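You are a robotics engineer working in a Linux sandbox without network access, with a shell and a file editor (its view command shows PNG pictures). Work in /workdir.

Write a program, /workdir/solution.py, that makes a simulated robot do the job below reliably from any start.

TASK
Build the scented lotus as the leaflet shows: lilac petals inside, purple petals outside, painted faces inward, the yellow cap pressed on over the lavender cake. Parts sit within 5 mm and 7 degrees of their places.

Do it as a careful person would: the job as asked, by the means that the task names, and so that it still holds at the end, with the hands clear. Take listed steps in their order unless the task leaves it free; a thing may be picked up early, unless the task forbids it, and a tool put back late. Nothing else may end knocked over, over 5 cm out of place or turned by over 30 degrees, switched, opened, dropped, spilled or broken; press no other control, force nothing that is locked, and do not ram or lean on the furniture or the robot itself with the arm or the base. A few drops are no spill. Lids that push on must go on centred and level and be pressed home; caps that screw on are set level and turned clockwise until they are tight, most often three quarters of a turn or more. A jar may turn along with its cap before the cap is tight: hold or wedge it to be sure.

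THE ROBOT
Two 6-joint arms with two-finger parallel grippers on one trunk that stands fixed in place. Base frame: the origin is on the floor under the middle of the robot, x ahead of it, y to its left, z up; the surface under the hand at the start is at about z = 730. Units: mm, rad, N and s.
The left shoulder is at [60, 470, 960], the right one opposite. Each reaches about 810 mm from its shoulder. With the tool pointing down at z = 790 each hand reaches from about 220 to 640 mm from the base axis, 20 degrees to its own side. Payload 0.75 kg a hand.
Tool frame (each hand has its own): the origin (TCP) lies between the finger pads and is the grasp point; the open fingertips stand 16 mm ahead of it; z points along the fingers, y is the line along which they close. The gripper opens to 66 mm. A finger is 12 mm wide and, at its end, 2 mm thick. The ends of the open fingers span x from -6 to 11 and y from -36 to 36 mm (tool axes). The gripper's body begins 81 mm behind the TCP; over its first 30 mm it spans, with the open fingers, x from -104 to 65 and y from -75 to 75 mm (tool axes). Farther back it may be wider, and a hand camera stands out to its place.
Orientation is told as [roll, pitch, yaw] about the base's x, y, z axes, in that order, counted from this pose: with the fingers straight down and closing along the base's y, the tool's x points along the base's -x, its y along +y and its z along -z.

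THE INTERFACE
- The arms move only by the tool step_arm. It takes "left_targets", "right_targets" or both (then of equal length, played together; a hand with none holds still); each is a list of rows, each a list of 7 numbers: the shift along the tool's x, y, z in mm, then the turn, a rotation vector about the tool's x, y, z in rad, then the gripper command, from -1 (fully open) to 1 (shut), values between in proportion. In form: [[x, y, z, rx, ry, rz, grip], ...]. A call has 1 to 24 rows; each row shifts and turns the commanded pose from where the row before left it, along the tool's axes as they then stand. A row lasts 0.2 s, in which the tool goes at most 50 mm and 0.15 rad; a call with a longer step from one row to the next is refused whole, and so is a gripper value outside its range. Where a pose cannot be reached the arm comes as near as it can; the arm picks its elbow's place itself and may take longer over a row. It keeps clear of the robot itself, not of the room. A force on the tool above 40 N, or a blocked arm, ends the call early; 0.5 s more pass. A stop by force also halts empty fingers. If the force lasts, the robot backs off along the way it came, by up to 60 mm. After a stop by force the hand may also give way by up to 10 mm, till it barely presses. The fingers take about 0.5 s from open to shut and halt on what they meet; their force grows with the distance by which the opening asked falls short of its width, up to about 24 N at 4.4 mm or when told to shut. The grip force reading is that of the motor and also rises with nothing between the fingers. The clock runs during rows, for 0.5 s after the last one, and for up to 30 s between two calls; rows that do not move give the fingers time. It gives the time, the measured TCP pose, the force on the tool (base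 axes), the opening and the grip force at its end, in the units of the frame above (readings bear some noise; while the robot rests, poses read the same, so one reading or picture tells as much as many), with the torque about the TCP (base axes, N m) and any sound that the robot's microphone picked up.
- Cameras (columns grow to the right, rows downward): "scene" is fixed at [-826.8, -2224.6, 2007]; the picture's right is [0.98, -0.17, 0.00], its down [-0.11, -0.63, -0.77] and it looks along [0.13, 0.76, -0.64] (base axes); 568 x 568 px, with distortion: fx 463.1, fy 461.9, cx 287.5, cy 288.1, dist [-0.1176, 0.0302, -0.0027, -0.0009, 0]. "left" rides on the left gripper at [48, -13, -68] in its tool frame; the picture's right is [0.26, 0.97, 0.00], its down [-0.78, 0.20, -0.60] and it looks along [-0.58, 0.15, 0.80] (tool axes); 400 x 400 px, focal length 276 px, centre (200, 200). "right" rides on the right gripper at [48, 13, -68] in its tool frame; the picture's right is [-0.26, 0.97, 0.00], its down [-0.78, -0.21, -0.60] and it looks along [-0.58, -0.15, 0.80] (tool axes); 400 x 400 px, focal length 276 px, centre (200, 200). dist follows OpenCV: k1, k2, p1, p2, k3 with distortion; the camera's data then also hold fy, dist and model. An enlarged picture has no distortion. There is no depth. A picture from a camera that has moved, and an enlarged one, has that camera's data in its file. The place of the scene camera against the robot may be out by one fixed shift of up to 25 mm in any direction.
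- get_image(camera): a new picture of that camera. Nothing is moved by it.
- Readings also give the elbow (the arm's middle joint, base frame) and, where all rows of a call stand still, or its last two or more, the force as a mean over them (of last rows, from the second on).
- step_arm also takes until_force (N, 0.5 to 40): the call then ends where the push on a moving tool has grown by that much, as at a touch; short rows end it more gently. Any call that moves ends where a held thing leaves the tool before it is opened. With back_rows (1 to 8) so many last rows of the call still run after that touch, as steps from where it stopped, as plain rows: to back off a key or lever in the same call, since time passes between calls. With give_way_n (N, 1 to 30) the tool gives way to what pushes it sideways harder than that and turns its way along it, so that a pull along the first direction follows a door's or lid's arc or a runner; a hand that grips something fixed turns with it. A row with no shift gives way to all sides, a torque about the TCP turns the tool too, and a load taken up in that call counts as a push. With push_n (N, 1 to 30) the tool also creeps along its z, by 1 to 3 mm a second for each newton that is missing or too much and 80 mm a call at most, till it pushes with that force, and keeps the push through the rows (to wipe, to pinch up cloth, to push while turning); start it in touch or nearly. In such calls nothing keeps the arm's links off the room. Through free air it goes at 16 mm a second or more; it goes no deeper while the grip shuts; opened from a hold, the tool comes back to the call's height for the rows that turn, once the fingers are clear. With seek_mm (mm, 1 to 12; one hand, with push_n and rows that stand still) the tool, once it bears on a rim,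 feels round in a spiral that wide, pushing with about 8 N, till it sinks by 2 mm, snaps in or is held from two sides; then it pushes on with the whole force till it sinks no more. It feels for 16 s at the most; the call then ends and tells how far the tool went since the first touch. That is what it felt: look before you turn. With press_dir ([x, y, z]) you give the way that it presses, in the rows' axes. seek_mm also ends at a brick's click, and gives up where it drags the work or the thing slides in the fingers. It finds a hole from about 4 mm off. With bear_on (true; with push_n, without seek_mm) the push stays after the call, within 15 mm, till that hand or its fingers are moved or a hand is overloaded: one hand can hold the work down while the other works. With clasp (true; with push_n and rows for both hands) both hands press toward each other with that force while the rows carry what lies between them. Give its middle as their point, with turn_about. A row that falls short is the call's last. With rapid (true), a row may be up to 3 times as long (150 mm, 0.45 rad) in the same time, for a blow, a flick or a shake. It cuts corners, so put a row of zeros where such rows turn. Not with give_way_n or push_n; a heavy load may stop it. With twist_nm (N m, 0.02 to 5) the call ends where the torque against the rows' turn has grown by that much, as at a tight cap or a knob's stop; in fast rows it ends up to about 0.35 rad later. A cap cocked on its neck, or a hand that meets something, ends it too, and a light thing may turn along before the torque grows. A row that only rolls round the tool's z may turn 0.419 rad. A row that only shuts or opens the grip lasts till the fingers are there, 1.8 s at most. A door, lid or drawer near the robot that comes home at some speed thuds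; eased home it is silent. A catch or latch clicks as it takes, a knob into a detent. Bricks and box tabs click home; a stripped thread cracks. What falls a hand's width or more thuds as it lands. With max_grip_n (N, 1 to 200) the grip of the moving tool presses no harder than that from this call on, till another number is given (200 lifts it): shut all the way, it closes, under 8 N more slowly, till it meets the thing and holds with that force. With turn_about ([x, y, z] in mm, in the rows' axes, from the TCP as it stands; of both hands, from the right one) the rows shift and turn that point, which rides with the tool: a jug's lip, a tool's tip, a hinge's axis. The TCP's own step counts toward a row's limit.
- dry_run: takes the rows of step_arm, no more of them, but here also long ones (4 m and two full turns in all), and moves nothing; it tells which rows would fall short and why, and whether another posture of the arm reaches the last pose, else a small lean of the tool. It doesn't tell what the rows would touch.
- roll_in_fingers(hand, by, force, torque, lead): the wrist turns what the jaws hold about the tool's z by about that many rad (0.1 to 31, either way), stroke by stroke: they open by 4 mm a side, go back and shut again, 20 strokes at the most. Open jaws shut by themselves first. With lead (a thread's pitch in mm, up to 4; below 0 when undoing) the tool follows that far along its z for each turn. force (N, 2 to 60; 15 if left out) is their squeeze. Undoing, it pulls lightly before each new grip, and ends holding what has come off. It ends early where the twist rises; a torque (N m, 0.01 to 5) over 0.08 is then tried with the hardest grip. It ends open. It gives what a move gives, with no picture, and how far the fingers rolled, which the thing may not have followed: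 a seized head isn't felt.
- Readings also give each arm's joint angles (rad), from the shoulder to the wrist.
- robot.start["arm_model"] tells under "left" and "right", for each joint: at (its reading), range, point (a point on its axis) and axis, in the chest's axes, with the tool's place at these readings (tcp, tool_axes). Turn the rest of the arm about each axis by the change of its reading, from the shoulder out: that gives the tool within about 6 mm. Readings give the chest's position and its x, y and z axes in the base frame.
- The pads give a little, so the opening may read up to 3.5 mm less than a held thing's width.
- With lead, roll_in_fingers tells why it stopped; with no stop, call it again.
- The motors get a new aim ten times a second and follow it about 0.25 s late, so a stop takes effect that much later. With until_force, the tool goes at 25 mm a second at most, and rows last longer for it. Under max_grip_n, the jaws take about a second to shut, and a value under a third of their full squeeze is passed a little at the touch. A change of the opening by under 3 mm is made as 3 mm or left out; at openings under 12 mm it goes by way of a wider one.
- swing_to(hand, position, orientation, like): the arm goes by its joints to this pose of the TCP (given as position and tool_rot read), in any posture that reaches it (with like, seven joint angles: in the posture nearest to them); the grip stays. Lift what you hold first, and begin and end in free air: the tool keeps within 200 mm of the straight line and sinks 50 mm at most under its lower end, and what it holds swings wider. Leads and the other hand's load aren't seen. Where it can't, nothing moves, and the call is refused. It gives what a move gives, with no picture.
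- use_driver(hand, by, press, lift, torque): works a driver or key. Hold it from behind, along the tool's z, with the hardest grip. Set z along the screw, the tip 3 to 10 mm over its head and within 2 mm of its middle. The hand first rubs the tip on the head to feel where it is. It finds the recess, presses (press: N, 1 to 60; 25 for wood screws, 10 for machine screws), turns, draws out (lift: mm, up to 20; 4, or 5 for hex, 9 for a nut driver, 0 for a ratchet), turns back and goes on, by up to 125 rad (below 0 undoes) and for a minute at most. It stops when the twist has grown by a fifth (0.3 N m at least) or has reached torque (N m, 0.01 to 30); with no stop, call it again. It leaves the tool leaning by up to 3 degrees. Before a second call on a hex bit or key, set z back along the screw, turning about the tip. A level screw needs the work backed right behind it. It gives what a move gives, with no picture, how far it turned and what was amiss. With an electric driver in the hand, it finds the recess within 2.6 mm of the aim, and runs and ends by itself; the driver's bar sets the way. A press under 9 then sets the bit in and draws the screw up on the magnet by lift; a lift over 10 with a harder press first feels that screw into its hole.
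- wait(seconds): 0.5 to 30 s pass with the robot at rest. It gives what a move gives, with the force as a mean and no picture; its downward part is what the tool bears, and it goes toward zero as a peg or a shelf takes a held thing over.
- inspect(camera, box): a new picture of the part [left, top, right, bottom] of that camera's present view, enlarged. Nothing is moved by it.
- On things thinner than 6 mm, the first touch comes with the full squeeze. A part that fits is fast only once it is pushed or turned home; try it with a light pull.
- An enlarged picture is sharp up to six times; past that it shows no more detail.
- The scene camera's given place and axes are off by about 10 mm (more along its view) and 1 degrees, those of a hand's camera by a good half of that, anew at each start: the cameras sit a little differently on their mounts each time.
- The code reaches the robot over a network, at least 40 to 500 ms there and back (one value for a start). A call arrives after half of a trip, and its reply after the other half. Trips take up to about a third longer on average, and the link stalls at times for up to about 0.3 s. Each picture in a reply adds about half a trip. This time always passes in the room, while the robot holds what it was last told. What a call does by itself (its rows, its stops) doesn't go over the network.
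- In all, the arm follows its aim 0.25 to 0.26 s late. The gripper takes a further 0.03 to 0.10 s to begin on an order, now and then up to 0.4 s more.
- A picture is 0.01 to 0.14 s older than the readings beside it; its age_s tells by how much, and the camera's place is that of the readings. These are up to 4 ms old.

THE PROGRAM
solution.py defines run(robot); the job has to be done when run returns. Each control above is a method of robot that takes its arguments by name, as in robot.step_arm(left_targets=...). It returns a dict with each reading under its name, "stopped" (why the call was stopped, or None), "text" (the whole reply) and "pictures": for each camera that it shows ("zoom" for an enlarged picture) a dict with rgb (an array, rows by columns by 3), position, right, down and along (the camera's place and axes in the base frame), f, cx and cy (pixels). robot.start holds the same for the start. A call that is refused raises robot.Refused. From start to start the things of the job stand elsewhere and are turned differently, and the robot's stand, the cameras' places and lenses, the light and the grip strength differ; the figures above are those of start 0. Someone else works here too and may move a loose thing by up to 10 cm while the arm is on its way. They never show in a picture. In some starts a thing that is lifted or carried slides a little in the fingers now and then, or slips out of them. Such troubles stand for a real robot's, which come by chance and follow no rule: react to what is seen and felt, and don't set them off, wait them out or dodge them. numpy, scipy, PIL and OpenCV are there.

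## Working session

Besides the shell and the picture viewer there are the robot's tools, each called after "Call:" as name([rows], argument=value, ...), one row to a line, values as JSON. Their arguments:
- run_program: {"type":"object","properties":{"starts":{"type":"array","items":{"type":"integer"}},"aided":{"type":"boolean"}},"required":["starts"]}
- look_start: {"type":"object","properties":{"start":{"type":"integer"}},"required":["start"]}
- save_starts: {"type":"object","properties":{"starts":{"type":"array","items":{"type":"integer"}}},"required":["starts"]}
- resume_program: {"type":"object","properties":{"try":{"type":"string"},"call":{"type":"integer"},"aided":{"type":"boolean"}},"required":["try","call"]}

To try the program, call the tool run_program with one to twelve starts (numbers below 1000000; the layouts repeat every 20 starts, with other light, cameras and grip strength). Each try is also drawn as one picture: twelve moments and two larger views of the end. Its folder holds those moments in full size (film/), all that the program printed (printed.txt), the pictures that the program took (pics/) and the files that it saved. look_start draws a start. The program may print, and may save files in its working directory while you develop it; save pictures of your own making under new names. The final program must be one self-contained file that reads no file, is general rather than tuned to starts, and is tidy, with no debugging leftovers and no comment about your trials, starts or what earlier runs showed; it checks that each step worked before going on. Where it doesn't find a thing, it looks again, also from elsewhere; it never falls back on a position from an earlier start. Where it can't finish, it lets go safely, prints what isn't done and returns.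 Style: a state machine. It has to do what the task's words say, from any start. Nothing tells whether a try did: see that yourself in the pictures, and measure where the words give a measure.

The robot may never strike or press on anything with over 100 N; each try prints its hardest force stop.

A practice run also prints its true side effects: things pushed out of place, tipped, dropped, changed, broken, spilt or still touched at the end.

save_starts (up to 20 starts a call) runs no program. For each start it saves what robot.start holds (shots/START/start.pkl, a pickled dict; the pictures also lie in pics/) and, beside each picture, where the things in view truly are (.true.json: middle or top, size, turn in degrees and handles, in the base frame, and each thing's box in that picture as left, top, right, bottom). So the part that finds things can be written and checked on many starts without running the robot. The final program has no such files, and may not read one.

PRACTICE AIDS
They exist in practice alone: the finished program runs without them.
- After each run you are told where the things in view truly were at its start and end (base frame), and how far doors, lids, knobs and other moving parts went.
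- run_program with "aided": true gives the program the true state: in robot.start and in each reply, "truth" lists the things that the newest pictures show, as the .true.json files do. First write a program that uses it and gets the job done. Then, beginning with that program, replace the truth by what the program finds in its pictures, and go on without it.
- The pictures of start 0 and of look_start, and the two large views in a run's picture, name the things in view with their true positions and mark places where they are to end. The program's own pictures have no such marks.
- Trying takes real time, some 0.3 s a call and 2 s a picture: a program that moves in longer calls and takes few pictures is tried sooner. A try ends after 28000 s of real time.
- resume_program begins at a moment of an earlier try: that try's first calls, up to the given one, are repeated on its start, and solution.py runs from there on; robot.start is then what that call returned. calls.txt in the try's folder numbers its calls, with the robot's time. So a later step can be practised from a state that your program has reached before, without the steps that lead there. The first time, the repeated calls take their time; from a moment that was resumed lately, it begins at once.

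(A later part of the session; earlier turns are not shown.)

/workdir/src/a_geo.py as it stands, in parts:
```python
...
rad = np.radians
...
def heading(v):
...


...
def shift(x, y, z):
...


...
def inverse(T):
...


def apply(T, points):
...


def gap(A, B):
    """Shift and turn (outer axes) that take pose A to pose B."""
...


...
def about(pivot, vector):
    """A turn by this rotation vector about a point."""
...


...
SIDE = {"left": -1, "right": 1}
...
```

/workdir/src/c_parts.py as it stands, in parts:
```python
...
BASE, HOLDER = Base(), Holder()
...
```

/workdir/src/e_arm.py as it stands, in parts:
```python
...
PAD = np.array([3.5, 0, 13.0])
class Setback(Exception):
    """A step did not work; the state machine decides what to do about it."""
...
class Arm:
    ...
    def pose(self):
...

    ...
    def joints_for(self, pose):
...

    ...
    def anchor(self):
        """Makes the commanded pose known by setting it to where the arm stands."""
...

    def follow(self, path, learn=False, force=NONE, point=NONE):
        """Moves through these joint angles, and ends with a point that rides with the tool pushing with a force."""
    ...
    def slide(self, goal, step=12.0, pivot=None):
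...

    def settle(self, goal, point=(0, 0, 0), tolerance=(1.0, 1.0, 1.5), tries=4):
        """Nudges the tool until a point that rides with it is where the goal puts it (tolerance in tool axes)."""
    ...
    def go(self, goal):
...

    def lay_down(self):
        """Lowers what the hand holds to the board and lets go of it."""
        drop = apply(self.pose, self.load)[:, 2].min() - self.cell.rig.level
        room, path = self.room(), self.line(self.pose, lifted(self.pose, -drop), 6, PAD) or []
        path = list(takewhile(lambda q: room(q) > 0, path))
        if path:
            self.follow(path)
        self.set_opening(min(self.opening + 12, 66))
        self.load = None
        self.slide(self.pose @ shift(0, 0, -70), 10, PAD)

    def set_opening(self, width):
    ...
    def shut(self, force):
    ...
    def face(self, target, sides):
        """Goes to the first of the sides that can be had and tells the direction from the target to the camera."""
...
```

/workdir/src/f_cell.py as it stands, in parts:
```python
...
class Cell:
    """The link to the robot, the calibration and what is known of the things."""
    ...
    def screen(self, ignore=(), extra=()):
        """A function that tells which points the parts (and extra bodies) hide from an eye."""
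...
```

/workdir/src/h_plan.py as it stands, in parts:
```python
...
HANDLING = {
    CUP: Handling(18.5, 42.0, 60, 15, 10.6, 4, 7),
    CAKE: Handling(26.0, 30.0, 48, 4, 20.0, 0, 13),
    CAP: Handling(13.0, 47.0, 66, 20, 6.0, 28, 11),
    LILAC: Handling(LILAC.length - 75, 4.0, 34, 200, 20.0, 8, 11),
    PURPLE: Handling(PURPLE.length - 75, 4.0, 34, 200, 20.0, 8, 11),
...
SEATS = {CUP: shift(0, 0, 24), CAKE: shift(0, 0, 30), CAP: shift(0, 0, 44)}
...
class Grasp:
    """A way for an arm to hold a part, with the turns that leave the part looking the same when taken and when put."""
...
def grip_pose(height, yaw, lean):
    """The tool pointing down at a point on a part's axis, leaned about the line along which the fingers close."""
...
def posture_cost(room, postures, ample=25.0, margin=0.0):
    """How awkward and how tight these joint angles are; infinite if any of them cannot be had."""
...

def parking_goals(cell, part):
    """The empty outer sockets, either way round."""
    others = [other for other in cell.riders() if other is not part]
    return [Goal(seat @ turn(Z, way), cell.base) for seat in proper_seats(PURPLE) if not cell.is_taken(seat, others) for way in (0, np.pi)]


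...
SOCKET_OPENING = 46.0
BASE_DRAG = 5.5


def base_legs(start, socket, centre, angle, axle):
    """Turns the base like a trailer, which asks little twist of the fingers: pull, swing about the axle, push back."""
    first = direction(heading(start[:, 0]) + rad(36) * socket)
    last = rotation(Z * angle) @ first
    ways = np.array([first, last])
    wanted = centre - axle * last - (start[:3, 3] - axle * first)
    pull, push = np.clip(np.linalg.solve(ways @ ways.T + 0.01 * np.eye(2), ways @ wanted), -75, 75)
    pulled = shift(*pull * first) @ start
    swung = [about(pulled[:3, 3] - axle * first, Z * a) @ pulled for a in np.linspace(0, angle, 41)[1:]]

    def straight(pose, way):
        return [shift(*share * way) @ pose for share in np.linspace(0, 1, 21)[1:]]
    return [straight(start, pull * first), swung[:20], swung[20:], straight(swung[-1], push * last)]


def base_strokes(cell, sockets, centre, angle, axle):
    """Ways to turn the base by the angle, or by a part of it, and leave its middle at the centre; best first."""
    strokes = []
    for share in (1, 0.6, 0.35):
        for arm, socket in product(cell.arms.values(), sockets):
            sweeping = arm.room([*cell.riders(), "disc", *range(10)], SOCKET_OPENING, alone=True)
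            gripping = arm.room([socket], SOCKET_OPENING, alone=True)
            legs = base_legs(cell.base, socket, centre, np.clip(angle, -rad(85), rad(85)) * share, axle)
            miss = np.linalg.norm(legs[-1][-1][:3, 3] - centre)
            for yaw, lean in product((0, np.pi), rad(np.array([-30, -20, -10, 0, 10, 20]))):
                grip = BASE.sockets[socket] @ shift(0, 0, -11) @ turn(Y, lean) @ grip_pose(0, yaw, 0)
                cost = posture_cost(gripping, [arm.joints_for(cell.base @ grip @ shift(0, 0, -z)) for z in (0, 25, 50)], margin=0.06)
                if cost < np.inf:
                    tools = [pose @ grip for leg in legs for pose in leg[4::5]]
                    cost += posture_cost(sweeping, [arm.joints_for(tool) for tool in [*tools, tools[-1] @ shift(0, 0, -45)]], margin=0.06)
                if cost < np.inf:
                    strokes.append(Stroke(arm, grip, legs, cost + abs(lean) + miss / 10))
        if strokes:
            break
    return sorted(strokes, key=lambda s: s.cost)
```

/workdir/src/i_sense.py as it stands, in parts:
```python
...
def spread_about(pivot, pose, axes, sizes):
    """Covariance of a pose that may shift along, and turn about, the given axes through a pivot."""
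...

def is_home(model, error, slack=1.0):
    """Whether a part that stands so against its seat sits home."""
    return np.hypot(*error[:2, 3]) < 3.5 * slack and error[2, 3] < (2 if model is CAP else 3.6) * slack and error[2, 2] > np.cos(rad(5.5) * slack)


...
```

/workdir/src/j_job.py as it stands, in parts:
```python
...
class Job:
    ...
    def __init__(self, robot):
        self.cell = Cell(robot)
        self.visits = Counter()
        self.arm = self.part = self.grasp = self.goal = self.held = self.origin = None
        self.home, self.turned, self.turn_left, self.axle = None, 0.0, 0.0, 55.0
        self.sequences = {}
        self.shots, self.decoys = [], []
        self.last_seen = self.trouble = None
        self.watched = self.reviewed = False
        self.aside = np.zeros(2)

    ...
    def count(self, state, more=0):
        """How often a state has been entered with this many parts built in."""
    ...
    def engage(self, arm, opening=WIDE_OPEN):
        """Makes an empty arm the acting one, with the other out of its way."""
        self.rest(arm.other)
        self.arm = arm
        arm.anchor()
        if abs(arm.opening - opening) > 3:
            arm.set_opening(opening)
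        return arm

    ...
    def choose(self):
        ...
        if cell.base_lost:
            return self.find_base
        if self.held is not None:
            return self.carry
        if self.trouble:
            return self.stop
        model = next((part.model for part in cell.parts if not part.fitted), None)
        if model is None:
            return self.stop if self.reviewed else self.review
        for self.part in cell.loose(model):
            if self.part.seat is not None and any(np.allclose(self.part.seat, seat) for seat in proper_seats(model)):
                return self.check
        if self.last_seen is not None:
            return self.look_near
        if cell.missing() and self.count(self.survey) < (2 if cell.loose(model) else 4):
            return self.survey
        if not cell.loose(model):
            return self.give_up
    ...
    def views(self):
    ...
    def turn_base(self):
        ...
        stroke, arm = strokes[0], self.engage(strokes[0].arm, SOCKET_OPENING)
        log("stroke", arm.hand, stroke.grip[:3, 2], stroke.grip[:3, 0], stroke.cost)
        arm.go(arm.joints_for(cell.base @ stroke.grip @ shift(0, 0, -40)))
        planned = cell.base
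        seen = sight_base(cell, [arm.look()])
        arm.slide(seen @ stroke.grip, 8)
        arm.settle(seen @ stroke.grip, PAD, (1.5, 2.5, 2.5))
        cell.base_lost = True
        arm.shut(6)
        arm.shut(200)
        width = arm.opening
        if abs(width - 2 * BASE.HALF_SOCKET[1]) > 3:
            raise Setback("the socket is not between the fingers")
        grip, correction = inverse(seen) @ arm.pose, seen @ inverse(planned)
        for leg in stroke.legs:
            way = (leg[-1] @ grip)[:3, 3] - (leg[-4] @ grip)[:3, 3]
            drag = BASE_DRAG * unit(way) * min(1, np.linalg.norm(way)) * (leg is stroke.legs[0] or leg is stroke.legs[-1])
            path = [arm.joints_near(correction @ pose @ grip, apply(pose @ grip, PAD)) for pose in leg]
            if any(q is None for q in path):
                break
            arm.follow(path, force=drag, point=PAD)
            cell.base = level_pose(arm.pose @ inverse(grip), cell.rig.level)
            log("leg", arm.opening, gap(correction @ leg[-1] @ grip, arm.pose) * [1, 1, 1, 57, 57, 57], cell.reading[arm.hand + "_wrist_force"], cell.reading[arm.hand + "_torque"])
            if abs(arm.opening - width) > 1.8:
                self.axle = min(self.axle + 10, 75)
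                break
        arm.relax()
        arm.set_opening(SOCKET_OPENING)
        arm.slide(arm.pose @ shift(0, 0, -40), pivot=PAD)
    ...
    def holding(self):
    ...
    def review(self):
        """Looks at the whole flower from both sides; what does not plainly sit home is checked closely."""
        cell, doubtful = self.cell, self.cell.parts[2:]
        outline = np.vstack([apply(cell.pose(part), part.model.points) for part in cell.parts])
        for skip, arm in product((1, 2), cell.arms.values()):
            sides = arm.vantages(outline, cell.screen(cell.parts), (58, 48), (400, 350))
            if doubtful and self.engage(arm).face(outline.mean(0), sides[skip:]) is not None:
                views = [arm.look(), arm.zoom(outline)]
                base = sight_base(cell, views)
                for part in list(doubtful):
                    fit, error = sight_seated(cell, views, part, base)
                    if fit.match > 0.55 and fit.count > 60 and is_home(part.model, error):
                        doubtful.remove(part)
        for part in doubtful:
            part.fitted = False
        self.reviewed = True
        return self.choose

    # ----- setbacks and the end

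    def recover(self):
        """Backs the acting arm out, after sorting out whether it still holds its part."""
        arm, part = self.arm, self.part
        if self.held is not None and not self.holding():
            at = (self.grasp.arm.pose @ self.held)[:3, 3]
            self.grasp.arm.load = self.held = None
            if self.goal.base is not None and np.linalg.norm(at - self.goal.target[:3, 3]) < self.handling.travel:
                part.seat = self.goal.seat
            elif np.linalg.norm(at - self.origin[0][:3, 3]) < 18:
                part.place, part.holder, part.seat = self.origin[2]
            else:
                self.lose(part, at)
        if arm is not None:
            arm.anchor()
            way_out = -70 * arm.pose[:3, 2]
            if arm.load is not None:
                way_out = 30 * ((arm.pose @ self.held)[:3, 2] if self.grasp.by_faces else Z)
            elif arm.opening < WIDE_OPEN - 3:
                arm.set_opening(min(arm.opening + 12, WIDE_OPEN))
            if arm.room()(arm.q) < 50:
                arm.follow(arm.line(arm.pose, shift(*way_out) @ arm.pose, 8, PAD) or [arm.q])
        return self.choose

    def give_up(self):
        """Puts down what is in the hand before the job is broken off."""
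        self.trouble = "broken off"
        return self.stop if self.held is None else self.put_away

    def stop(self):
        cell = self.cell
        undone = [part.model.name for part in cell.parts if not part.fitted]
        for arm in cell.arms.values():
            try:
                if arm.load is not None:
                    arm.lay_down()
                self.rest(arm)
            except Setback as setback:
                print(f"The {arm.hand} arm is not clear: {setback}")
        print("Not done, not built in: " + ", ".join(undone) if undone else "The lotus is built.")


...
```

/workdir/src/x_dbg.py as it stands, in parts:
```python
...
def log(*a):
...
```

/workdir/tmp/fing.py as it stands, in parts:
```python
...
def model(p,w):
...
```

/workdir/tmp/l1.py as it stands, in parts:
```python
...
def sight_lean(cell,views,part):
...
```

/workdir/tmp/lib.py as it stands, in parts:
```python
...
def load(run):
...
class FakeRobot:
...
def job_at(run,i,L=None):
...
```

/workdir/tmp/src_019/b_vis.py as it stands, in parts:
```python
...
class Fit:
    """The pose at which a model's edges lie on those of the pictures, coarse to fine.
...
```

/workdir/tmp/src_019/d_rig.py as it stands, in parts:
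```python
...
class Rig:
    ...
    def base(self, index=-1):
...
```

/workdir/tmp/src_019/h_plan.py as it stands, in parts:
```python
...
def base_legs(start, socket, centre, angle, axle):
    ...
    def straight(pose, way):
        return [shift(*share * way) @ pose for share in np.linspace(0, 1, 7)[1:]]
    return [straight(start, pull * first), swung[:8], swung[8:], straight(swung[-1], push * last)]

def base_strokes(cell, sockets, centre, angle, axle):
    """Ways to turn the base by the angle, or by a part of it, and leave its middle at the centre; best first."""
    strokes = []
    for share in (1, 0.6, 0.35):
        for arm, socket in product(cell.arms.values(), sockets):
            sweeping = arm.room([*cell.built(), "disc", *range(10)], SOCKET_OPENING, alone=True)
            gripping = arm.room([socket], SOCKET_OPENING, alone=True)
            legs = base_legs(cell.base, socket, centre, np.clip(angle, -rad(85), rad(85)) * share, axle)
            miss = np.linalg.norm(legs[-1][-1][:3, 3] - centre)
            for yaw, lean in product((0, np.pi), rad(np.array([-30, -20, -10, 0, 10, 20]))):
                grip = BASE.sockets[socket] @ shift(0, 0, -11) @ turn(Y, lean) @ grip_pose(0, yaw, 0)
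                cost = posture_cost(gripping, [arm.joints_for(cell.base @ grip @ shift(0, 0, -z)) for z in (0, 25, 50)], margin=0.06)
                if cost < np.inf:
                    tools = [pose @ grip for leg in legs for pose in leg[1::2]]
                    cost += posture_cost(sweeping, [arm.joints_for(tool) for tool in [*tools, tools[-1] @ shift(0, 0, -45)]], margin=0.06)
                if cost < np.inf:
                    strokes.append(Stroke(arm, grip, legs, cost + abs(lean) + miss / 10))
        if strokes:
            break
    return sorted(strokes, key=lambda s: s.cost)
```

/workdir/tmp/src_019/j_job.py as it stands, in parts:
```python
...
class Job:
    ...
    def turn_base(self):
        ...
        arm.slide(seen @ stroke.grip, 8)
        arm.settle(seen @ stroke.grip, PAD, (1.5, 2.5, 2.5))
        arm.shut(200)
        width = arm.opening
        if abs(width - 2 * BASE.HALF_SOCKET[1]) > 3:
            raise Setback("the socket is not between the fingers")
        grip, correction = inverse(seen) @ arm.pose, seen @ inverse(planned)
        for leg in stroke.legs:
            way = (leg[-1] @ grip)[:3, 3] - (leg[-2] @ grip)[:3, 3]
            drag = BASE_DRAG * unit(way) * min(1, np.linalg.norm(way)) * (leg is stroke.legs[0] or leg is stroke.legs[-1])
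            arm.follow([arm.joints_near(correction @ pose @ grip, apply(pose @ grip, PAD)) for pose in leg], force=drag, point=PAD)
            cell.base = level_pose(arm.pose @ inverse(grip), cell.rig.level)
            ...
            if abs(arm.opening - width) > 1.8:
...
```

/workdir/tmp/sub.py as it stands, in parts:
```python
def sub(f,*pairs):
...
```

```bash
cd /workdir && python3 - <<'E'
exec(open('tmp/sub.py').read())
sub('h_plan.py',
("np.linspace(0, angle, 41)[1:]]","np.linspace(0, angle, 13)[1:]]"),
("for share in np.linspace(0, 1, 21)[1:]]\n    return [straight(start, pull * first), swung[:20], swung[20:],","for share in np.linspace(0, 1, 7)[1:]]\n    return [straight(start, pull * first), swung[:6], swung[6:],"),
("for pose in leg[4::5]]","for pose in leg[1::2]]"),
("BASE_DRAG = 5.5\n","BASE_DRAG = 7.0\nBASE_PRESS = 7.0   # pressed down, the sliding base shakes its petals less\n"),
("def parking_goals(",'''def plan_by_tip(cell, part):
    """The best way to take a seated petal by its faces near the tip, from above or from the side, or None."""
    handling, grasps = HANDLING[part.model], []
    for arm in cell.arms.values():
        room = arm.room([part], handling.opening, alone=True)
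        for yaw, lean in product(rad(np.array([90, -90])), rad(np.arange(-90, 91, 10))):
            grip = grip_pose(part.model.length - 35, yaw, lean)
            tools = [cell.pose(part) @ grip @ shift(x, 0, -z) for x, z in ((-10, 0), (10, 0), (0, -10), (0, 30), (0, 60))]
            cost = posture_cost(room, [arm.joints_for(tool) for tool in tools], margin=0.06) + abs(lean)
            grasps += [Grasp(arm, grip, handling.width, handling.opening, True, cost=cost)] * int(cost < np.inf)
    return min(grasps, key=lambda grasp: grasp.cost, default=None)


def parking_goals('''))
sub('i_sense.py',
("def is_home(",'''def sight_lean(cell, views, part):
    """The angle by which a seated petal leans to one side; the views must have been registered on the base."""
    seat, pivot = cell.pose(part), 10 * Z
    spread = spread_about(apply(seat, pivot), seat, seat[:3, :3], [0.3, 0.3, 1, 0.04, 0.02, 0.02])
    fit = Fit(views, part.model, seat @ about(pivot, 0.055 * Y), spread, [3, 2, 1.5, 1, 0.7, 0.5], cell.screen([part], [(BASE, cell.base)]), 3)
    middle = apply(inverse(seat) @ fit.pose, part.model.middle) - pivot
    log("lean", part.model.name, round(heading(seat[:, 0]) * 57.3), fit.match, fit.count, middle)
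    return np.arctan2(-middle[1], middle[2]) if fit.match > 0.55 else 0.0


def is_home('''))
sub('j_job.py',
("        arm.shut(6)\n",""),
("(leg[-4] @ grip)[:3, 3]","(leg[-2] @ grip)[:3, 3]"),
("arm.follow(path, force=drag, point=PAD)","arm.follow(path, force=drag - BASE_PRESS * Z, point=PAD)"),
("        self.shots, self.decoys = [], []\n","        self.shots, self.decoys, self.askew = [], [], []\n"),
("            return self.stop if self.reviewed else self.review\n","""            return self.review if not self.reviewed else self.straighten if self.askew and self.count(self.review) < 4 else self.stop
"""),
("            arm.anchor()\n            if self.count(self.calibrate) > 1:","            arm.anchor()\n            arm.draw_in()\n            if self.count(self.calibrate) > 1:"),
("""        cell, doubtful = self.cell, self.cell.parts[2:]
""","""        cell, doubtful, sightings = self.cell, self.cell.parts[2:], []
"""),
("            if doubtful and self.engage(arm).face(","            if (doubtful or len(sightings) < 2) and self.engage(arm).face("),
("""                        doubtful.remove(part)
        for part in doubtful:
            part.fitted = False
        self.reviewed = True
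        return self.choose
""","""                        doubtful.remove(part)
                sightings.append((views[1], inverse(base) @ views[1].pose))
        for view, on_base in sightings:
            view.pose = cell.base @ on_base
        leans = [(part, sight_lean(cell, [view for view, _ in sightings], part)) for part in cell.parts if part.model not in SEATS]
        self.askew = [(part, lean) for part, lean in leans if abs(lean) * (part.model.length / 2 - 10) > 1.8]
        for part in doubtful:
            part.fitted = False
        self.reviewed = True
        return self.choose

    def straighten(self):
        \"\"\"Takes a petal that leans to one side by its tip and sets it straight.\"\"\"
        self.part, lean = self.askew.pop()
        self.reviewed = bool(self.askew)
        self.grasp = grasp = plan_by_tip(self.cell, self.part)
        if grasp is None:
            raise Setback(f"no arm can get at the leaning {self.part.model.name}")
        arm, seat = self.engage(grasp.arm, grasp.opening), self.cell.pose(self.part)
        tool = seat @ about(10 * Z, lean * X) @ grasp.grip
        log("tip", arm.hand, lean * 57, grasp.cost, tool[:3, 2])
        arm.go(arm.joints_for(tool @ shift(0, 0, -60)))
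        arm.slide(tool, 10)
        arm.settle(tool, PAD, (2.5, 1.5, 2.5))
        arm.shut(self.handling.squeeze)
        if not self.holding():
            raise Setback(f"the {self.part.model.name} is not between the fingers")
        straight = seat @ shift(0, 0, -0.5) @ about(10 * Z, -lean * X) @ inverse(seat) @ arm.pose
        arm.slide(straight, 3)
        arm.settle(straight, PAD, (1, 3, 1), 2)
        log("straight", gap(straight, arm.pose) * [1, 1, 1, 57, 57, 57], arm.opening)
        arm.set_opening(grasp.opening)
        arm.slide(arm.pose @ shift(0, 0, -60), 10, PAD)
        return self.choose
"""),
("""        undone = [part.model.name for part in cell.parts if not part.fitted]
""","""        undone = [f"a {part.model.name} is not built in" for part in cell.parts if not part.fitted]
        undone += [f"a {part.model.name} leans to one side" for part, _ in self.askew]
"""),
("""print("Not done, not built in: " + ", ".join(undone)""","""print("Not done: " + "; ".join(undone)"""))
sub('e_arm.py',
("    def lay_down(self):",'''    def draw_in(self):
        """Brings a hand that stands far out to its side, where it may be in a niche, straight in without turning it."""
        outside = -SIDE[self.hand] * self.pose[1, 3] - 480
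        if outside > 10:
            line = [shift(0, SIDE[self.hand] * way, 0) @ self.pose for way in np.arange(10, outside, 10)]
            self.follow([self.q, *takewhile(lambda q: q is not None, map(self.joints_for, line))])

    def lay_down(self):'''))
E
grep -n "^SIDE\|^SHOULDER" src/*.py; grep "== review" runs/029_start166/trace.txt runs/029_start174/trace.txt; cat > tmp/p4.py <<'E'
exec(open('/workdir/tmp/replay.py').read())
for s in (166,157,159,162):
    run=f'029_start{s}'; L=load(run); j=job_at(run,len(L)-2,L); c=j.cell
    print(s,*[(round(heading(c.pose(p)[:,0])*57.3),g and (g.arm.hand[0],round(g.cost,1),round(np.degrees(np.arccos(-g.grip[2,2]))))) for p in c.parts[3:] for g in [plan_by_tip(c,p)]])
L=load('029_start162'); c=Cell(FakeRobot(L[0][2])); a=c.arms['left']
for w in range(0,230,40): print(a.joints_for(shift(0,-w,0)@a.pose))
E
python3 tmp/p4.py
```

```text
src/a_geo.py:99:SIDE = {"left": -1, "right": 1}
src/a_geo.py:100:SHOULDER = {"left": np.array([60, 470, 960.0]), "right": np.array([60, -470, 960.0])}
runs/029_start166/trace.txt:677 == review purple petal t=1505
runs/029_start174/trace.txt:755 == review purple petal t=1598
166 (-72, ('r', np.float64(3.4), 30)) (-144, ('l', np.float64(3.2), 30)) (72, ('l', np.float64(1.5), 20)) (144, ('l', np.float64(0.2), 0)) (0, None) (108, ('l', np.float64(0.1), 0)) (180, ('l', np.float64(0.1), 0)) (-108, ('r', np.float64(0.1), 0)) (36, ('l', np.float64(1.6), 60)) (-36, ('r', np.float64(2.0), 70))
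157 (-72, None) (-144, ('l', np.float64(0.1), 0)) (144, ('l', np.float64(0.1), 0)) (72, ('l', np.float64(0.0), 0)) (0, None) (108, ('l', np.float64(0.1), 0)) (-180, ('l', np.float64(0.2), 0)) (36, ('l', np.float64(0.9), 40)) (-36, None) (-108, ('r', np.float64(0.1), 0))
159 (-144, ('r', np.float64(0.1), 0)) (-72, ('r', np.float64(0.4), 10)) (72, ('l', np.float64(0.2), 0)) (144, ('l', np.float64(0.1), 0)) (0, None) (-108, ('r', np.float64(0.3), 0)) (108, ('l', np.float64(0.3), 0)) (-180, ('l', np.float64(0.1), 0)) (36, ('l', np.float64(0.9), 40)) (-36, ('r', np.float64(1.0), 40))
162 (0, None) (72, ('l', np.float64(0.3), 10)) (-144, ('l', np.float64(0.4), 10)) (-72, ('r', np.float64(3.2), 30)) (144, ('l', np.float64(0.1), 0)) (-108, ('r', np.float64(0.2), 0)) (180, ('l', np.float64(0.1), 0)) (-36, ('r', np.float64(1.5), 60)) (108, ('l', np.float64(0.1), 0)) (36, ('l', np.float64(1.1), 50))
[-1.03 -0.28  1.74  0.    1.7  -1.03]
[-0.94 -0.39  1.84  0.    1.71 -0.94]
[-0.83 -0.49  1.91  0.    1.74 -0.83]
[-0.68 -0.58  1.97  0.01  1.77 -0.68]
[-0.49 -0.65  2.01  0.01  1.8  -0.48]
[-0.24 -0.7   2.04  0.01  1.82 -0.24]
```

```bash
cd /workdir && ./build.sh && wc -l src/* solution.py && cat build.sh && ls
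```

```text
2414 solution.py
   154 src/a_geo.py
   169 src/b_vis.py
   219 src/c_parts.py
    90 src/d_rig.py
   341 src/e_arm.py
   171 src/f_cell.py
    98 src/g_find.py
   264 src/h_plan.py
   185 src/i_sense.py
   655 src/j_job.py
    68 src/x_dbg.py
  2414 solution.py
  4828 total
#!/bin/bash
# usage: build.sh [python lines appended]
cd /workdir; cat src/[a-x]_*.py > solution.py; for l in "$@"; do echo "$l" >> solution.py; done; python3 -c "import ast;ast.parse(open('solution.py').read())"; wc -l solution.py
build.sh
dev
pics
runs
shots
solution.py
src
start0
tmp
```

```bash
cd /workdir && cat src/j_job.py | head -520
```

```text
# ----------------------------------------------------------- state machine

PETAL_HEIGHT = 165.0
STATIONS = [  # target against the base (x, y to the arm's side), and azimuth, elevation and distance of the camera
    [(-70, 270, 185, 70, 420), (-150, 220, 165, 62, 340), (-40, 300, 145, 55, 420), (10, 280, 225, 52, 400)],
    [(-150, 80, 140, 75, 380), (-130, 260, 205, 60, 330), (-100, 470, 190, 75, 400), (80, 450, 160, 55, 400),
     (0, 300, 170, 45, 350), (90, 180, 130, 60, 400)],
]


class Job:
    """Each state is a method that does one thing, checks it and returns the next state."""

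    def __init__(self, robot):
        self.cell = Cell(robot)
        self.visits = Counter()
        self.arm = self.part = self.grasp = self.goal = self.held = self.origin = None
        self.home, self.turned, self.turn_left, self.axle = None, 0.0, 0.0, 55.0
        self.sequences = {}
        self.shots, self.decoys, self.askew = [], [], []
        self.last_seen = self.trouble = None
        self.watched = self.reviewed = False
        self.aside = np.zeros(2)

    def run(self):
        state = self.calibrate
        while state:
            if self.count(state, 1) > 16:
                state = self.stop if self.trouble else self.give_up
            log("STATE", state.__name__)
            try:
                state = state()
            except Setback as setback:
                print("Setback:", str(setback)[:110], log("SETBACK", setback))
                state = self.recover

    def count(self, state, more=0):
        """How often a state has been entered with this many parts built in."""
        key = state.__name__, len(self.cell.built()), self.trouble
        self.visits[key] += more
        return self.visits[key]

    @property
    def handling(self):
        return HANDLING[self.part.model]

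    @property
    def is_round(self):
        return self.part.model in SEATS

    def rest(self, arm):
        if np.abs(arm.resting - arm.q).max() > 0.05:
            self.arm, acting = arm, self.arm
            arm.go(arm.resting)
            self.arm = acting

    def engage(self, arm, opening=WIDE_OPEN):
        """Makes an empty arm the acting one, with the other out of its way."""
        self.rest(arm.other)
        self.arm = arm
        arm.anchor()
        if abs(arm.opening - opening) > 3:
            arm.set_opening(opening)
        return arm

    def free_arms(self, point):
        arms = [arm for arm in self.cell.arms.values() if arm.load is None]
        return sorted(arms, key=lambda arm: np.linalg.norm(SHOULDER[arm.hand] - point))

    # ----- what comes next

    def choose(self):
        cell = self.cell
        if cell.base is None:
            return self.calibrate
        if cell.base_lost:
            return self.find_base
        if self.held is not None:
            return self.carry
        if self.trouble:
            return self.stop
        model = next((part.model for part in cell.parts if not part.fitted), None)
        if model is None:
            return self.review if not self.reviewed else self.straighten if self.askew and self.count(self.review) < 4 else self.stop
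        for self.part in cell.loose(model):
            if self.part.seat is not None and any(np.allclose(self.part.seat, seat) for seat in proper_seats(model)):
                return self.check
        if self.last_seen is not None:
            return self.look_near
        if cell.missing() and self.count(self.survey) < (2 if cell.loose(model) else 4):
            return self.survey
        if not cell.loose(model):
            return self.give_up
        cell.unseen, self.reviewed = 0.0, False
        self.part = min(cell.loose(model), key=lambda part: (part.holder is not None, np.linalg.norm(cell.pose(part)[:2, 3])))
        if self.is_round:
            self.goal = Goal(SEATS[model], cell.base)
            return self.examine
        seat, turn_wanted = next(step for step in self.sequence(model) if not cell.is_taken(step[0], cell.built()))
        self.goal, self.turn_left = Goal(seat, cell.base), turn_wanted - self.base_turn()
        return self.turn_base if abs(self.turn_left) > rad(12) and self.part.holder is not None else self.plan

    def sequence(self, model):
        """The seats for one kind of petal, each with the turn of the base that brings it to hand."""
        if model not in self.sequences:
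            middle = np.mean([self.cell.pose(part)[:3, 3] for part in self.cell.loose(model)], 0)
            towards = heading(min(SHOULDER.values(), key=lambda s: np.linalg.norm(s - middle)) - self.home[:3, 3])
            handy = min(range(model is PURPLE, 10, 2), key=lambda k: abs(wrap(heading(self.home[:, 0]) + rad(36) * k - towards)))
            self.sequences[model] = [(PETAL_SEATS[(handy + 2 * step) % 10], -rad(72) * step) for step in range(5)][::1 if model is LILAC else -1]
        return self.sequences[model]

    def base_turn(self):
        """How far the base stands turned from its first pose, whole turns included."""
        self.turned += wrap(heading(self.cell.base[:, 0]) - heading(self.home[:, 0]) - self.turned)
        return self.turned

    def plan(self):
        cell, part = self.cell, self.part
        if self.is_round:
            plan = plan_across(cell, part, part.place, [self.goal])
        elif part.holder is None and part.seat is None:
            plan = plan_across(cell, part, part.place, parking_goals(cell, part))
        else:
            plan = plan_by_faces(cell, part, [self.goal]) or plan_by_faces(cell, part, parking_goals(cell, part) * (part.seat is None))
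        if not plan:
            return self.make_room
        self.grasp, self.goal = plan
        log("grasp", self.grasp.arm.hand, self.grasp.grip[:3, 2], self.grasp.cost, self.grasp.opening, self.goal.target[:3, 3])
        return self.approach

    def make_room(self):
        """Parks in an outer socket the petal that stands nearest to a part that no arm can get at."""
        cell, spot = self.cell, apply(self.cell.pose(self.part), self.part.model.middle)
        near = [(np.linalg.norm((part.place[:3, 3] - spot)[:2]), part) for part in cell.parts if part.holder is not None and part is not self.part]
        distance, petal = min(near, key=lambda entry: entry[0], default=(np.inf, None))
        plan = distance < 140 and plan_by_faces(cell, petal, parking_goals(cell, petal)[::2])
        if not plan:
            raise Setback(f"no arm can get at the {self.part.model.name}")
        self.part, (self.grasp, self.goal) = petal, plan
        return self.approach

    # ----- getting to know the scene

    def shoot(self, arm):
        self.shots.append((arm, arm.q, arm.opening, self.cell.robot.get_image(camera=arm.hand)["pictures"][arm.hand]))
        return self.views()[-1]

    def views(self):
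        return [arm.view(picture, q, opening) for arm, q, opening, picture in self.shots]

    def calibrate(self):
        cell = self.cell
        for arm in cell.arms.values():
            self.arm = arm
            arm.anchor()
            arm.draw_in()
            if self.count(self.calibrate) > 1:
                arm.face(np.array([450, -SIDE[arm.hand] * 60 * self.count(self.calibrate), TABLE]), [(np.pi, rad(70), d) for d in (420, 360)])
            self.shoot(arm)
            calibrate_mount(arm, self.shots[-1][3])
        centre, score = spot_base(self.views(), cell.rig.level)
        if score < 0.2:
            raise Setback("the base is not in view")
        self.shots = []
        cell.lay_out(centre)
        for arm in cell.arms.values():
            self.arm, towards, sightings = arm, heading(SHOULDER[arm.hand] - centre), 0
            for aside, elevation, distance in ((0, 68, 300), (45, 55, 340), (-40, 60, 320), (20, 50, 300), (-20, 75, 340)):
                sides = [(towards + rad(aside * f), rad(elevation - e), distance + 4 * e) for f in (1, 0.7, 0.4) for e in (0, 8, 14)]
                if sightings < 3 and arm.face(centre + 25 * Z, sides) is not None:
                    self.shoot(arm)
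                    if arm.hand not in cell.rig.mounts:
                        calibrate_mount(arm, self.shots[-1][3])
                    if calibrate_on_base(arm, self.views()[-1]):
                        centre, sightings = cell.rig.base()[:3, 3], sightings + 1
            self.rest(arm)
            if sightings < 2:
                raise Setback(f"the {arm.hand} camera does not make out the base")
        cell.base = self.home = cell.rig.base()
        for arm in cell.arms.values():
            arm.tone = board_tone([view for view, shot in zip(self.views(), self.shots) if shot[0] is arm], cell.base)
        cell.lay_out(cell.base[:3, 3])
        return self.survey

    def survey(self):
        """Looks over both halves of the board, from other sides each time."""
        cell, tries = self.cell, self.count(self.survey) - 1
        cell.unseen = PETAL_HEIGHT if len(cell.holders) < 10 else 0.0
        for arm in cell.arms.values():
            side = -SIDE[self.engage(arm).hand]
            for x, y, azimuth, elevation, distance in STATIONS[tries % 2]:
                sides = [(side * rad(azimuth + 20 * (tries // 2)), rad(elevation - e), distance - d) for e in (0, 6, 12) for d in (0, 40, 80)]
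                if arm.face(self.home[:3, 3] + [x, side * y, 35], sides) is not None:
                    self.shoot(arm)
        self.take_stock(floor_grid(self.home[:3, 3] - 70 * X, (260, 620)), (15,), 0.3)
        return self.choose

    def look_near(self):
        """Looks for a part round the place where it was last."""
        cell, spot, self.last_seen = self.cell, self.last_seen * [1, 1, 0] + self.cell.rig.level * Z, None
        arm, ways = self.engage(self.free_arms(spot)[0]), []
        sides = arm.vantages(spot[None] + 20 * Z, cell.screen(), (72, 60, 50), (380, 320))
        for _ in range(3):
            way = arm.face(spot + 20 * Z, [s for s in sides if all(direction(*s[:2]) @ w < np.cos(rad(28)) for w in ways)])
            if way is not None:
                ways.append(way)
                self.shoot(arm)
        grid = floor_grid(spot, (200, 200))
        self.take_stock(grid[grid[:, 0, 0] < self.home[0, 3] + 190], (8, 22, 42), 0.45)
        return self.choose

    def take_stock(self, grid, heights, least):
        """Gives a place to each missing part that the pictures taken show."""
        cell, views = self.cell, self.views()
        for part in cell.missing() if views and grid.size else ():
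            if part.model in SEATS:
                found = [(score - 0.25 * sum(np.linalg.norm(point - decoy) < 30 for decoy in self.decoys), point)
                         for score, point in round_candidates(views, part.model, grid, heights)]
                score, point = max(found, key=lambda f: f[0], default=(0, None))
                log("found", part.model.name, *found)
                if score > least:
                    part.place = shift(*point - part.model.middle)
        if views and grid.size and any(part.model not in SEATS for part in cell.missing()):
            for model, pose in find_petals(cell, views, grid):
                cell.add_petal(model, pose)
        log("parts", *[(p.model.name[:3], p.place[:3, 3].round(), round(heading(p.place[:, 0]) * 57)) for p in cell.parts if p.place is not None])
        if all(part.model in SEATS for part in cell.missing()) or cell.built():
            self.shots = []

    def lose(self, part, where):
        part.place = part.holder = part.seat = None
        self.last_seen, self.shots = where, []

    def find_base(self):
        """Looks for the base afresh; of the five ways in which it fits, the petals built in tell the right one."""
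        cell = self.cell
        arms = self.free_arms(cell.base[:3, 3])
        tries, acting = self.count(self.find_base) - 1, self.arm
        arm = self.engage(arms[tries % len(arms)])
        middle = cell.base[:3, 3] + 30 * Z
        sides = arm.vantages(middle[None], lambda points, eye: np.zeros(1), (72, 60, 50), (400, 340))
        if arm.face(middle, sides[tries // 2 % 5:]) is not None:
            view = arm.look()
            fit = search_base(view, cell.rig.level)
            if fit is not None:
                cell.base = level_pose(max((same_way(fit.pose, cell.base) @ turn(Z, rad(72) * k) for k in range(5)),
                                           key=lambda pose: petal_agreement(cell, view, pose)), cell.rig.level)
                sight_base(cell, [view], loose=8)
        if self.held is not None:
            self.rest(arm)
            self.arm = acting
        return self.choose

    def examine(self):
        """Looks closely at a round part from two sides to learn how it stands or lies."""
        cell, part, model = self.cell, self.part, self.part.model
        middle, ways, wide, close = apply(cell.pose(part), model.middle), [], [], []
        arm, ball = self.engage(self.free_arms(middle)[0]), 1.3 * model.radius * np.vstack([np.eye(3), -np.eye(3)[:2]])
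        for _ in range(2):
            sides = arm.vantages(middle + ball, cell.screen([part]), (62, 48, 76, 36), (200, 260, 330, 400))
            way = arm.face(middle, [s for s in sides if all(direction(*s[:2]) @ w < np.cos(rad(35)) for w in ways)])
            if way is None:
                break
            ways.append(way)
            wide.append(arm.look())
            heights = (middle[2] - cell.rig.level,) if len(wide) == 1 else range(3, 64, 6)
            found = round_candidates(wide, model, floor_grid(middle * [1, 1, 0] + cell.rig.level * Z, (45, 45)), heights)
            if not found:
                break
            middle = found[0][1]
            close.append(arm.zoom(middle + 1.5 * ball))
        fit = close and sight_posture(cell, close, part, middle)
        if not fit or fit.match < 0.45:
            self.decoys.append(middle)
            self.lose(part, middle)
            raise Setback(f"the {model.name} is not where it was")
        part.place, part.seat = squared(model, fit.pose), None
        if model is CAKE and part.place[2, 2] < 0:
            part.place = part.place @ about(model.middle, np.pi * Y)
        log("examined", apply(part.place, model.middle), part.place[:3, 2], middle)
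        if is_home(model, inverse(self.goal.target) @ part.place) and self.count(self.examine) % 2 == 0:
            part.place, part.seat = None, self.goal.seat
            return self.check
        return self.plan

    # ----- turning the base

    def turn_base(self):
        cell = self.cell
        handles = [k for k in range(1, 10, 2) if not cell.is_taken(PETAL_SEATS[k], cell.riders())]
        strokes = base_strokes(cell, handles, self.home[:3, 3], self.turn_left, self.axle)
        if not strokes:
            return self.plan
        stroke, arm = strokes[0], self.engage(strokes[0].arm, SOCKET_OPENING)
        log("stroke", arm.hand, stroke.grip[:3, 2], stroke.grip[:3, 0], stroke.cost)
        arm.go(arm.joints_for(cell.base @ stroke.grip @ shift(0, 0, -40)))
        planned = cell.base
        seen = sight_base(cell, [arm.look()])
        arm.slide(seen @ stroke.grip, 8)
        arm.settle(seen @ stroke.grip, PAD, (1.5, 2.5, 2.5))
        cell.base_lost = True
        arm.shut(200)
        width = arm.opening
        if abs(width - 2 * BASE.HALF_SOCKET[1]) > 3:
            raise Setback("the socket is not between the fingers")
        grip, correction = inverse(seen) @ arm.pose, seen @ inverse(planned)
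        for leg in stroke.legs:
            way = (leg[-1] @ grip)[:3, 3] - (leg[-2] @ grip)[:3, 3]
            drag = BASE_DRAG * unit(way) * min(1, np.linalg.norm(way)) * (leg is stroke.legs[0] or leg is stroke.legs[-1])
            path = [arm.joints_near(correction @ pose @ grip, apply(pose @ grip, PAD)) for pose in leg]
            if any(q is None for q in path):
                break
            arm.follow(path, force=drag - BASE_PRESS * Z, point=PAD)
            cell.base = level_pose(arm.pose @ inverse(grip), cell.rig.level)
            log("leg", arm.opening, gap(correction @ leg[-1] @ grip, arm.pose) * [1, 1, 1, 57, 57, 57], cell.reading[arm.hand + "_wrist_force"], cell.reading[arm.hand + "_torque"])
            if abs(arm.opening - width) > 1.8:
                self.axle = min(self.axle + 10, 75)
                break
        arm.relax()
        arm.set_opening(SOCKET_OPENING)
        arm.slide(arm.pose @ shift(0, 0, -40), pivot=PAD)
        sight_base(cell, [arm.look()], loose=10)
        log("base now", gap(self.home, cell.base) * [1, 1, 1, 57.3, 57.3, 57.3])
        return self.choose

    # ----- taking a part

    def take_poses(self):
        """The tool's pose just clear of the part and its pose on the part."""
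        arm, part, pose = self.arm, self.part, self.cell.pose(self.part)
        if not self.grasp.by_faces:
            tool = (squared(part.model, pose) if self.is_round else pose) @ self.grasp.take @ self.grasp.grip
            tool = arm.nearest(tool, apply(tool, PAD))
            return tool @ shift(0, 0, -45), tool
        foot, tool = apply(pose, 10 * Z), pose @ self.grasp.grip
        if part.holder is not None:
            tool = about(foot, 0.6 * swing(pose[:3, 2], Z)) @ tool
        tool, over_tip = arm.nearest(tool, foot), apply(pose, (part.model.length + 20) * Z)
        return arm.nearest(shift(*over_tip - apply(tool, PAD)) @ tool, over_tip), tool

    def approach(self):
        part, cell = self.part, self.cell
        arm = self.engage(self.grasp.arm, self.grasp.opening)
        above = self.take_poses()[0]
        arm.go(arm.joints_for(arm.taking_in(above, cell.pose(part)[:3, 3]) if self.grasp.by_faces else above))
        if part.seat is not None:
            views = [arm.look()]
            fit, error = sight_seated(cell, views, part, sight_base(cell, views))
            if fit.match < 0.5:
                self.lose(part, cell.pose(part)[:3, 3])
                raise Setback(f"the {part.model.name} is not in its socket")
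            return self.take
        if part.holder is not None:
            fit, seat = sight_stand(cell, [arm.look()], part)
            cell.holders[part.holder] = level_pose(fit.pose, cell.rig.level) if fit.match > 0.55 else cell.holders[part.holder]
        else:
            fit, seat = sight_loose(cell, [arm.look(), arm.zoom(apply(part.place, part.model.points), 20)], part), np.eye(4)
        log("loose", fit.match, fit.count, gap(part.place, fit.pose @ seat) * [1, 1, 1, 57, 57, 57], apply(fit.pose @ seat, part.model.middle))
        if fit.match < 0.55:
            self.lose(part, part.place[:3, 3])
            raise Setback(f"the {part.model.name} is not where it was")
        part.place = fit.pose @ seat
        return self.take

    def take(self):
        arm, part, grasp = self.arm, self.part, self.grasp
        above, tool = self.take_poses()
        if np.linalg.norm(apply(above, PAD) - apply(arm.pose, PAD)) > 3:
            arm.slide(above, 8, PAD)
        arm.slide(tool, 10, PAD)
        arm.settle(tool, PAD, (2, 2, 2) if grasp.by_faces else (1.5, 1.5, 1.0))
        arm.shut(self.handling.squeeze)
        log("grip", arm.opening, self.cell.reading[arm.hand + "_grasp_force"])
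        if not self.holding():
            raise Setback(f"the {part.model.name} is not between the fingers")
        pose = self.cell.pose(part)
        self.held = inverse(grasp.grip) if grasp.by_faces else inverse(arm.pose) @ pose @ grasp.take
        self.held[1, 3] = 0
        way_out = pose[:3, 2] if grasp.by_faces and part.holder is None else Z
        self.origin = pose, arm.pose, (part.place, part.holder, part.seat)
        arm.load, part.place, part.holder, part.seat = apply(self.held, part.model.points), None, None, None
        arm.slide(shift(*32 * way_out) @ arm.pose, 5, apply(self.held, 10 * Z))
        return self.carry

    def holding(self):
        return max(self.grasp.width - 5, 1.2) < self.grasp.arm.opening < self.grasp.width + 4

    # ----- putting it in

    def tool_over(self, height):
        """The tool pose at which the held part stands so high over its goal."""
        goal, aside = self.goal, self.aside * np.clip((height - self.handling.travel + 8) / 5, 0, 1)
        target = lifted(goal.target, height) if goal.base is None else goal.target @ shift(*aside, height)
        if self.is_round:
            planned = target @ self.grasp.put @ self.grasp.grip @ self.held
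            target = frame(rotation(swing(planned[:3, 2], target[:3, 2])) @ planned[:3, :3], target[:3, 3])
        return target @ inverse(self.held)

    def hover(self):
        return self.tool_over(self.handling.travel + 16)

    def offset(self):
        """The held part's pose against its goal."""
        return inverse(self.goal.target) @ self.arm.pose @ self.held

    def carry(self):
        self.arm = arm = self.grasp.arm
        self.rest(arm.other)
        self.watched, self.aside = False, np.zeros(2)
        if self.goal.base is not None:
            self.goal.base = self.cell.base
        q = arm.joints_for(self.hover())
        path = None if q is None else arm.route(q)
        if path is None:
            return self.put_away
        arm.play(path)
        return self.post_lookout if self.grasp.by_faces else self.align

    def post_lookout(self):
        """The own camera sees a petal that is held by its faces edge-on, so the other hand's camera comes to see its face."""
        arm, pose = self.arm, self.arm.pose @ self.held
        blade = apply(pose, self.part.model.points[self.part.model.points[:, 2] < self.handling.hold])
        sides = arm.other.vantages(blade, self.cell.screen(extra=[arm.body]), (45, 33, 57), (300, 360, 250), pose[:3, 0])
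        self.arm = arm.other
        self.arm.anchor()
        self.watched = self.arm.face(blade.mean(0), sides[:45]) is not None
        log("lookout", self.watched, unit(self.arm.camera[:3, 3] - blade.mean(0)), unit(self.arm.camera[:3, 3] - blade.mean(0)) @ pose[:3, 0])
        self.arm = arm
        return self.align

    def measure(self):
        """Sights the held part and, in the same pictures, the base."""
        cell, arm, model, goal = self.cell, self.arm, self.part.model, self.goal
        pose, bodies = arm.pose @ self.held, []
        views = own = [arm.look(), arm.zoom(apply(pose, np.array(list(product((-20, 20), (-20, 20), (-12, 28))))))]
        if goal.base is not None:
            goal.base = sight_base(cell, own, [(model, pose)])
            bodies = [(BASE, goal.base)]
        if self.watched:
            views = [arm.other.zoom(np.vstack([apply(pose, model.points), base_outline(goal.base)]))]
            fit = fit_base(cell, views, [(model, pose), arm.body])
            if fit.match > 0.5:
                views[0].pose = goal.base @ inverse(fit.pose) @ views[0].pose
            bodies.append(arm.body)
        held = sight_held(arm, views, model, self.held, cell.screen(extra=bodies), own * self.watched) if self.holding() else None
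        if held is None:
            raise Setback(f"the {model.name} does not show in the hand")
        self.held, arm.load = held, apply(held, model.points)

    def aim_aside(self):
        """A petal's foot that meets the rim is shed the way the arm yields, so it is aimed to that side's opposite."""
        axes = self.goal.target[:3, :3]
        yielding = axes.T @ self.arm.compliance(self.held[:3, 3]) @ axes[:, 2]
        return -np.clip(2 * yielding[:2] / yielding[2], -1, 1) * (1.2, 0.9) * (1, 1.7, 0.4, 1.3)[self.count(self.back_off) % 4]

    def align(self):
        self.measure()
        self.aside = self.aside if self.is_round else self.aim_aside()
        move = gap(self.arm.pose @ self.held, self.hover() @ self.held)
        log("offset", self.offset()[:3, 3], move[3:] * 57)
        if self.arm.joints_for(self.tool_over(0)) is None:
            return self.put_away
        if np.linalg.norm(move[:3]) > 8 or np.linalg.norm(move[3:]) > rad(4):
            self.arm.slide(self.hover(), 5)
            return self.align
        return self.set_down if self.goal.base is None else self.enter

    def lower(self, *heights, force=0.0):
        """Takes the held part through these heights over its goal; tells the height that it has reached."""
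        arm, target = self.arm, self.goal.target
        stops = [arm.pose, *(self.tool_over(height) for height in heights)]
        lines = [arm.line(a, b, 5.5) for a, b in zip(stops, stops[1:])]
        if None in lines:
            raise Setback(f"the {arm.hand} arm cannot reach the place of the {self.part.model.name}")
        arm.follow(sum(lines, []), force=-force * target[:3, 2], point=self.held[:3, 3])
        log("lower", heights[-1], force, self.offset()[:3, 3], target[:3, :3].T @ self.cell.reading[arm.hand + "_wrist_force"], arm.opening, self.cell.reading.get("heard"))
        return self.offset()[2, 3]

    def enter(self):
        travel = self.handling.travel
        self.lower(travel + 10, travel + 4.5)
        self.arm.settle(self.tool_over(travel + 4.5), self.held[:3, 3], (1.2, 1.2, 3), 2)
        log("mouth", self.offset()[:3, 3])
        return self.back_off if self.lower(travel - 2.5, max(travel - 8, 0)) > 0.77 * travel else self.press

    def back_off(self):
        self.arm.slide(shift(*6 * self.goal.target[:3, 2]) @ self.arm.pose, 6)
        self.arm.slide(self.hover(), 6)
        return self.align if self.count(self.back_off) % 4 else self.put_away

    def press(self):
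        model, handling = self.part.model, self.handling
        for force in range(0, handling.push + 1, 4):
            height = self.lower(-2 if handling.push else -0.5, force=force)
            if model is CAP and "snap" in self.cell.reading.get("heard", ""):
                break
            if height > handling.travel * 0.6 and force or np.hypot(*self.offset()[:2, 3]) > 7:
                return self.back_off
        if model not in (CAKE, CAP):
            self.measure()
            log("pressed", self.offset()[:3, 3], self.offset()[:3, 2] * 57)
            if not is_home(model, self.offset(), 1 if model is CUP else 1.4):
                return self.back_off
        return self.release

    def set_down(self):
        self.lower(6, -1.5)
        return self.release

    def put_away(self):
        """Gets rid of a part that cannot be fitted as it is held, so that it can be taken anew."""
        cell, arm, part, (place, tool, _) = self.cell, self.grasp.arm, self.part, self.origin
        self.arm = arm
        if not self.is_round:
            room = arm.room(alone=True)
            costs = [(posture_cost(room, [arm.joints_for(goal.target @ shift(0, 0, z) @ inverse(self.held)) for z in (25, 40)]) +
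                      3 * np.allclose(goal.seat, self.goal.seat), goal) for goal in parking_goals(cell, part)]
            cost, self.goal = min(costs, key=lambda entry: entry[0], default=(np.inf, self.goal))
```

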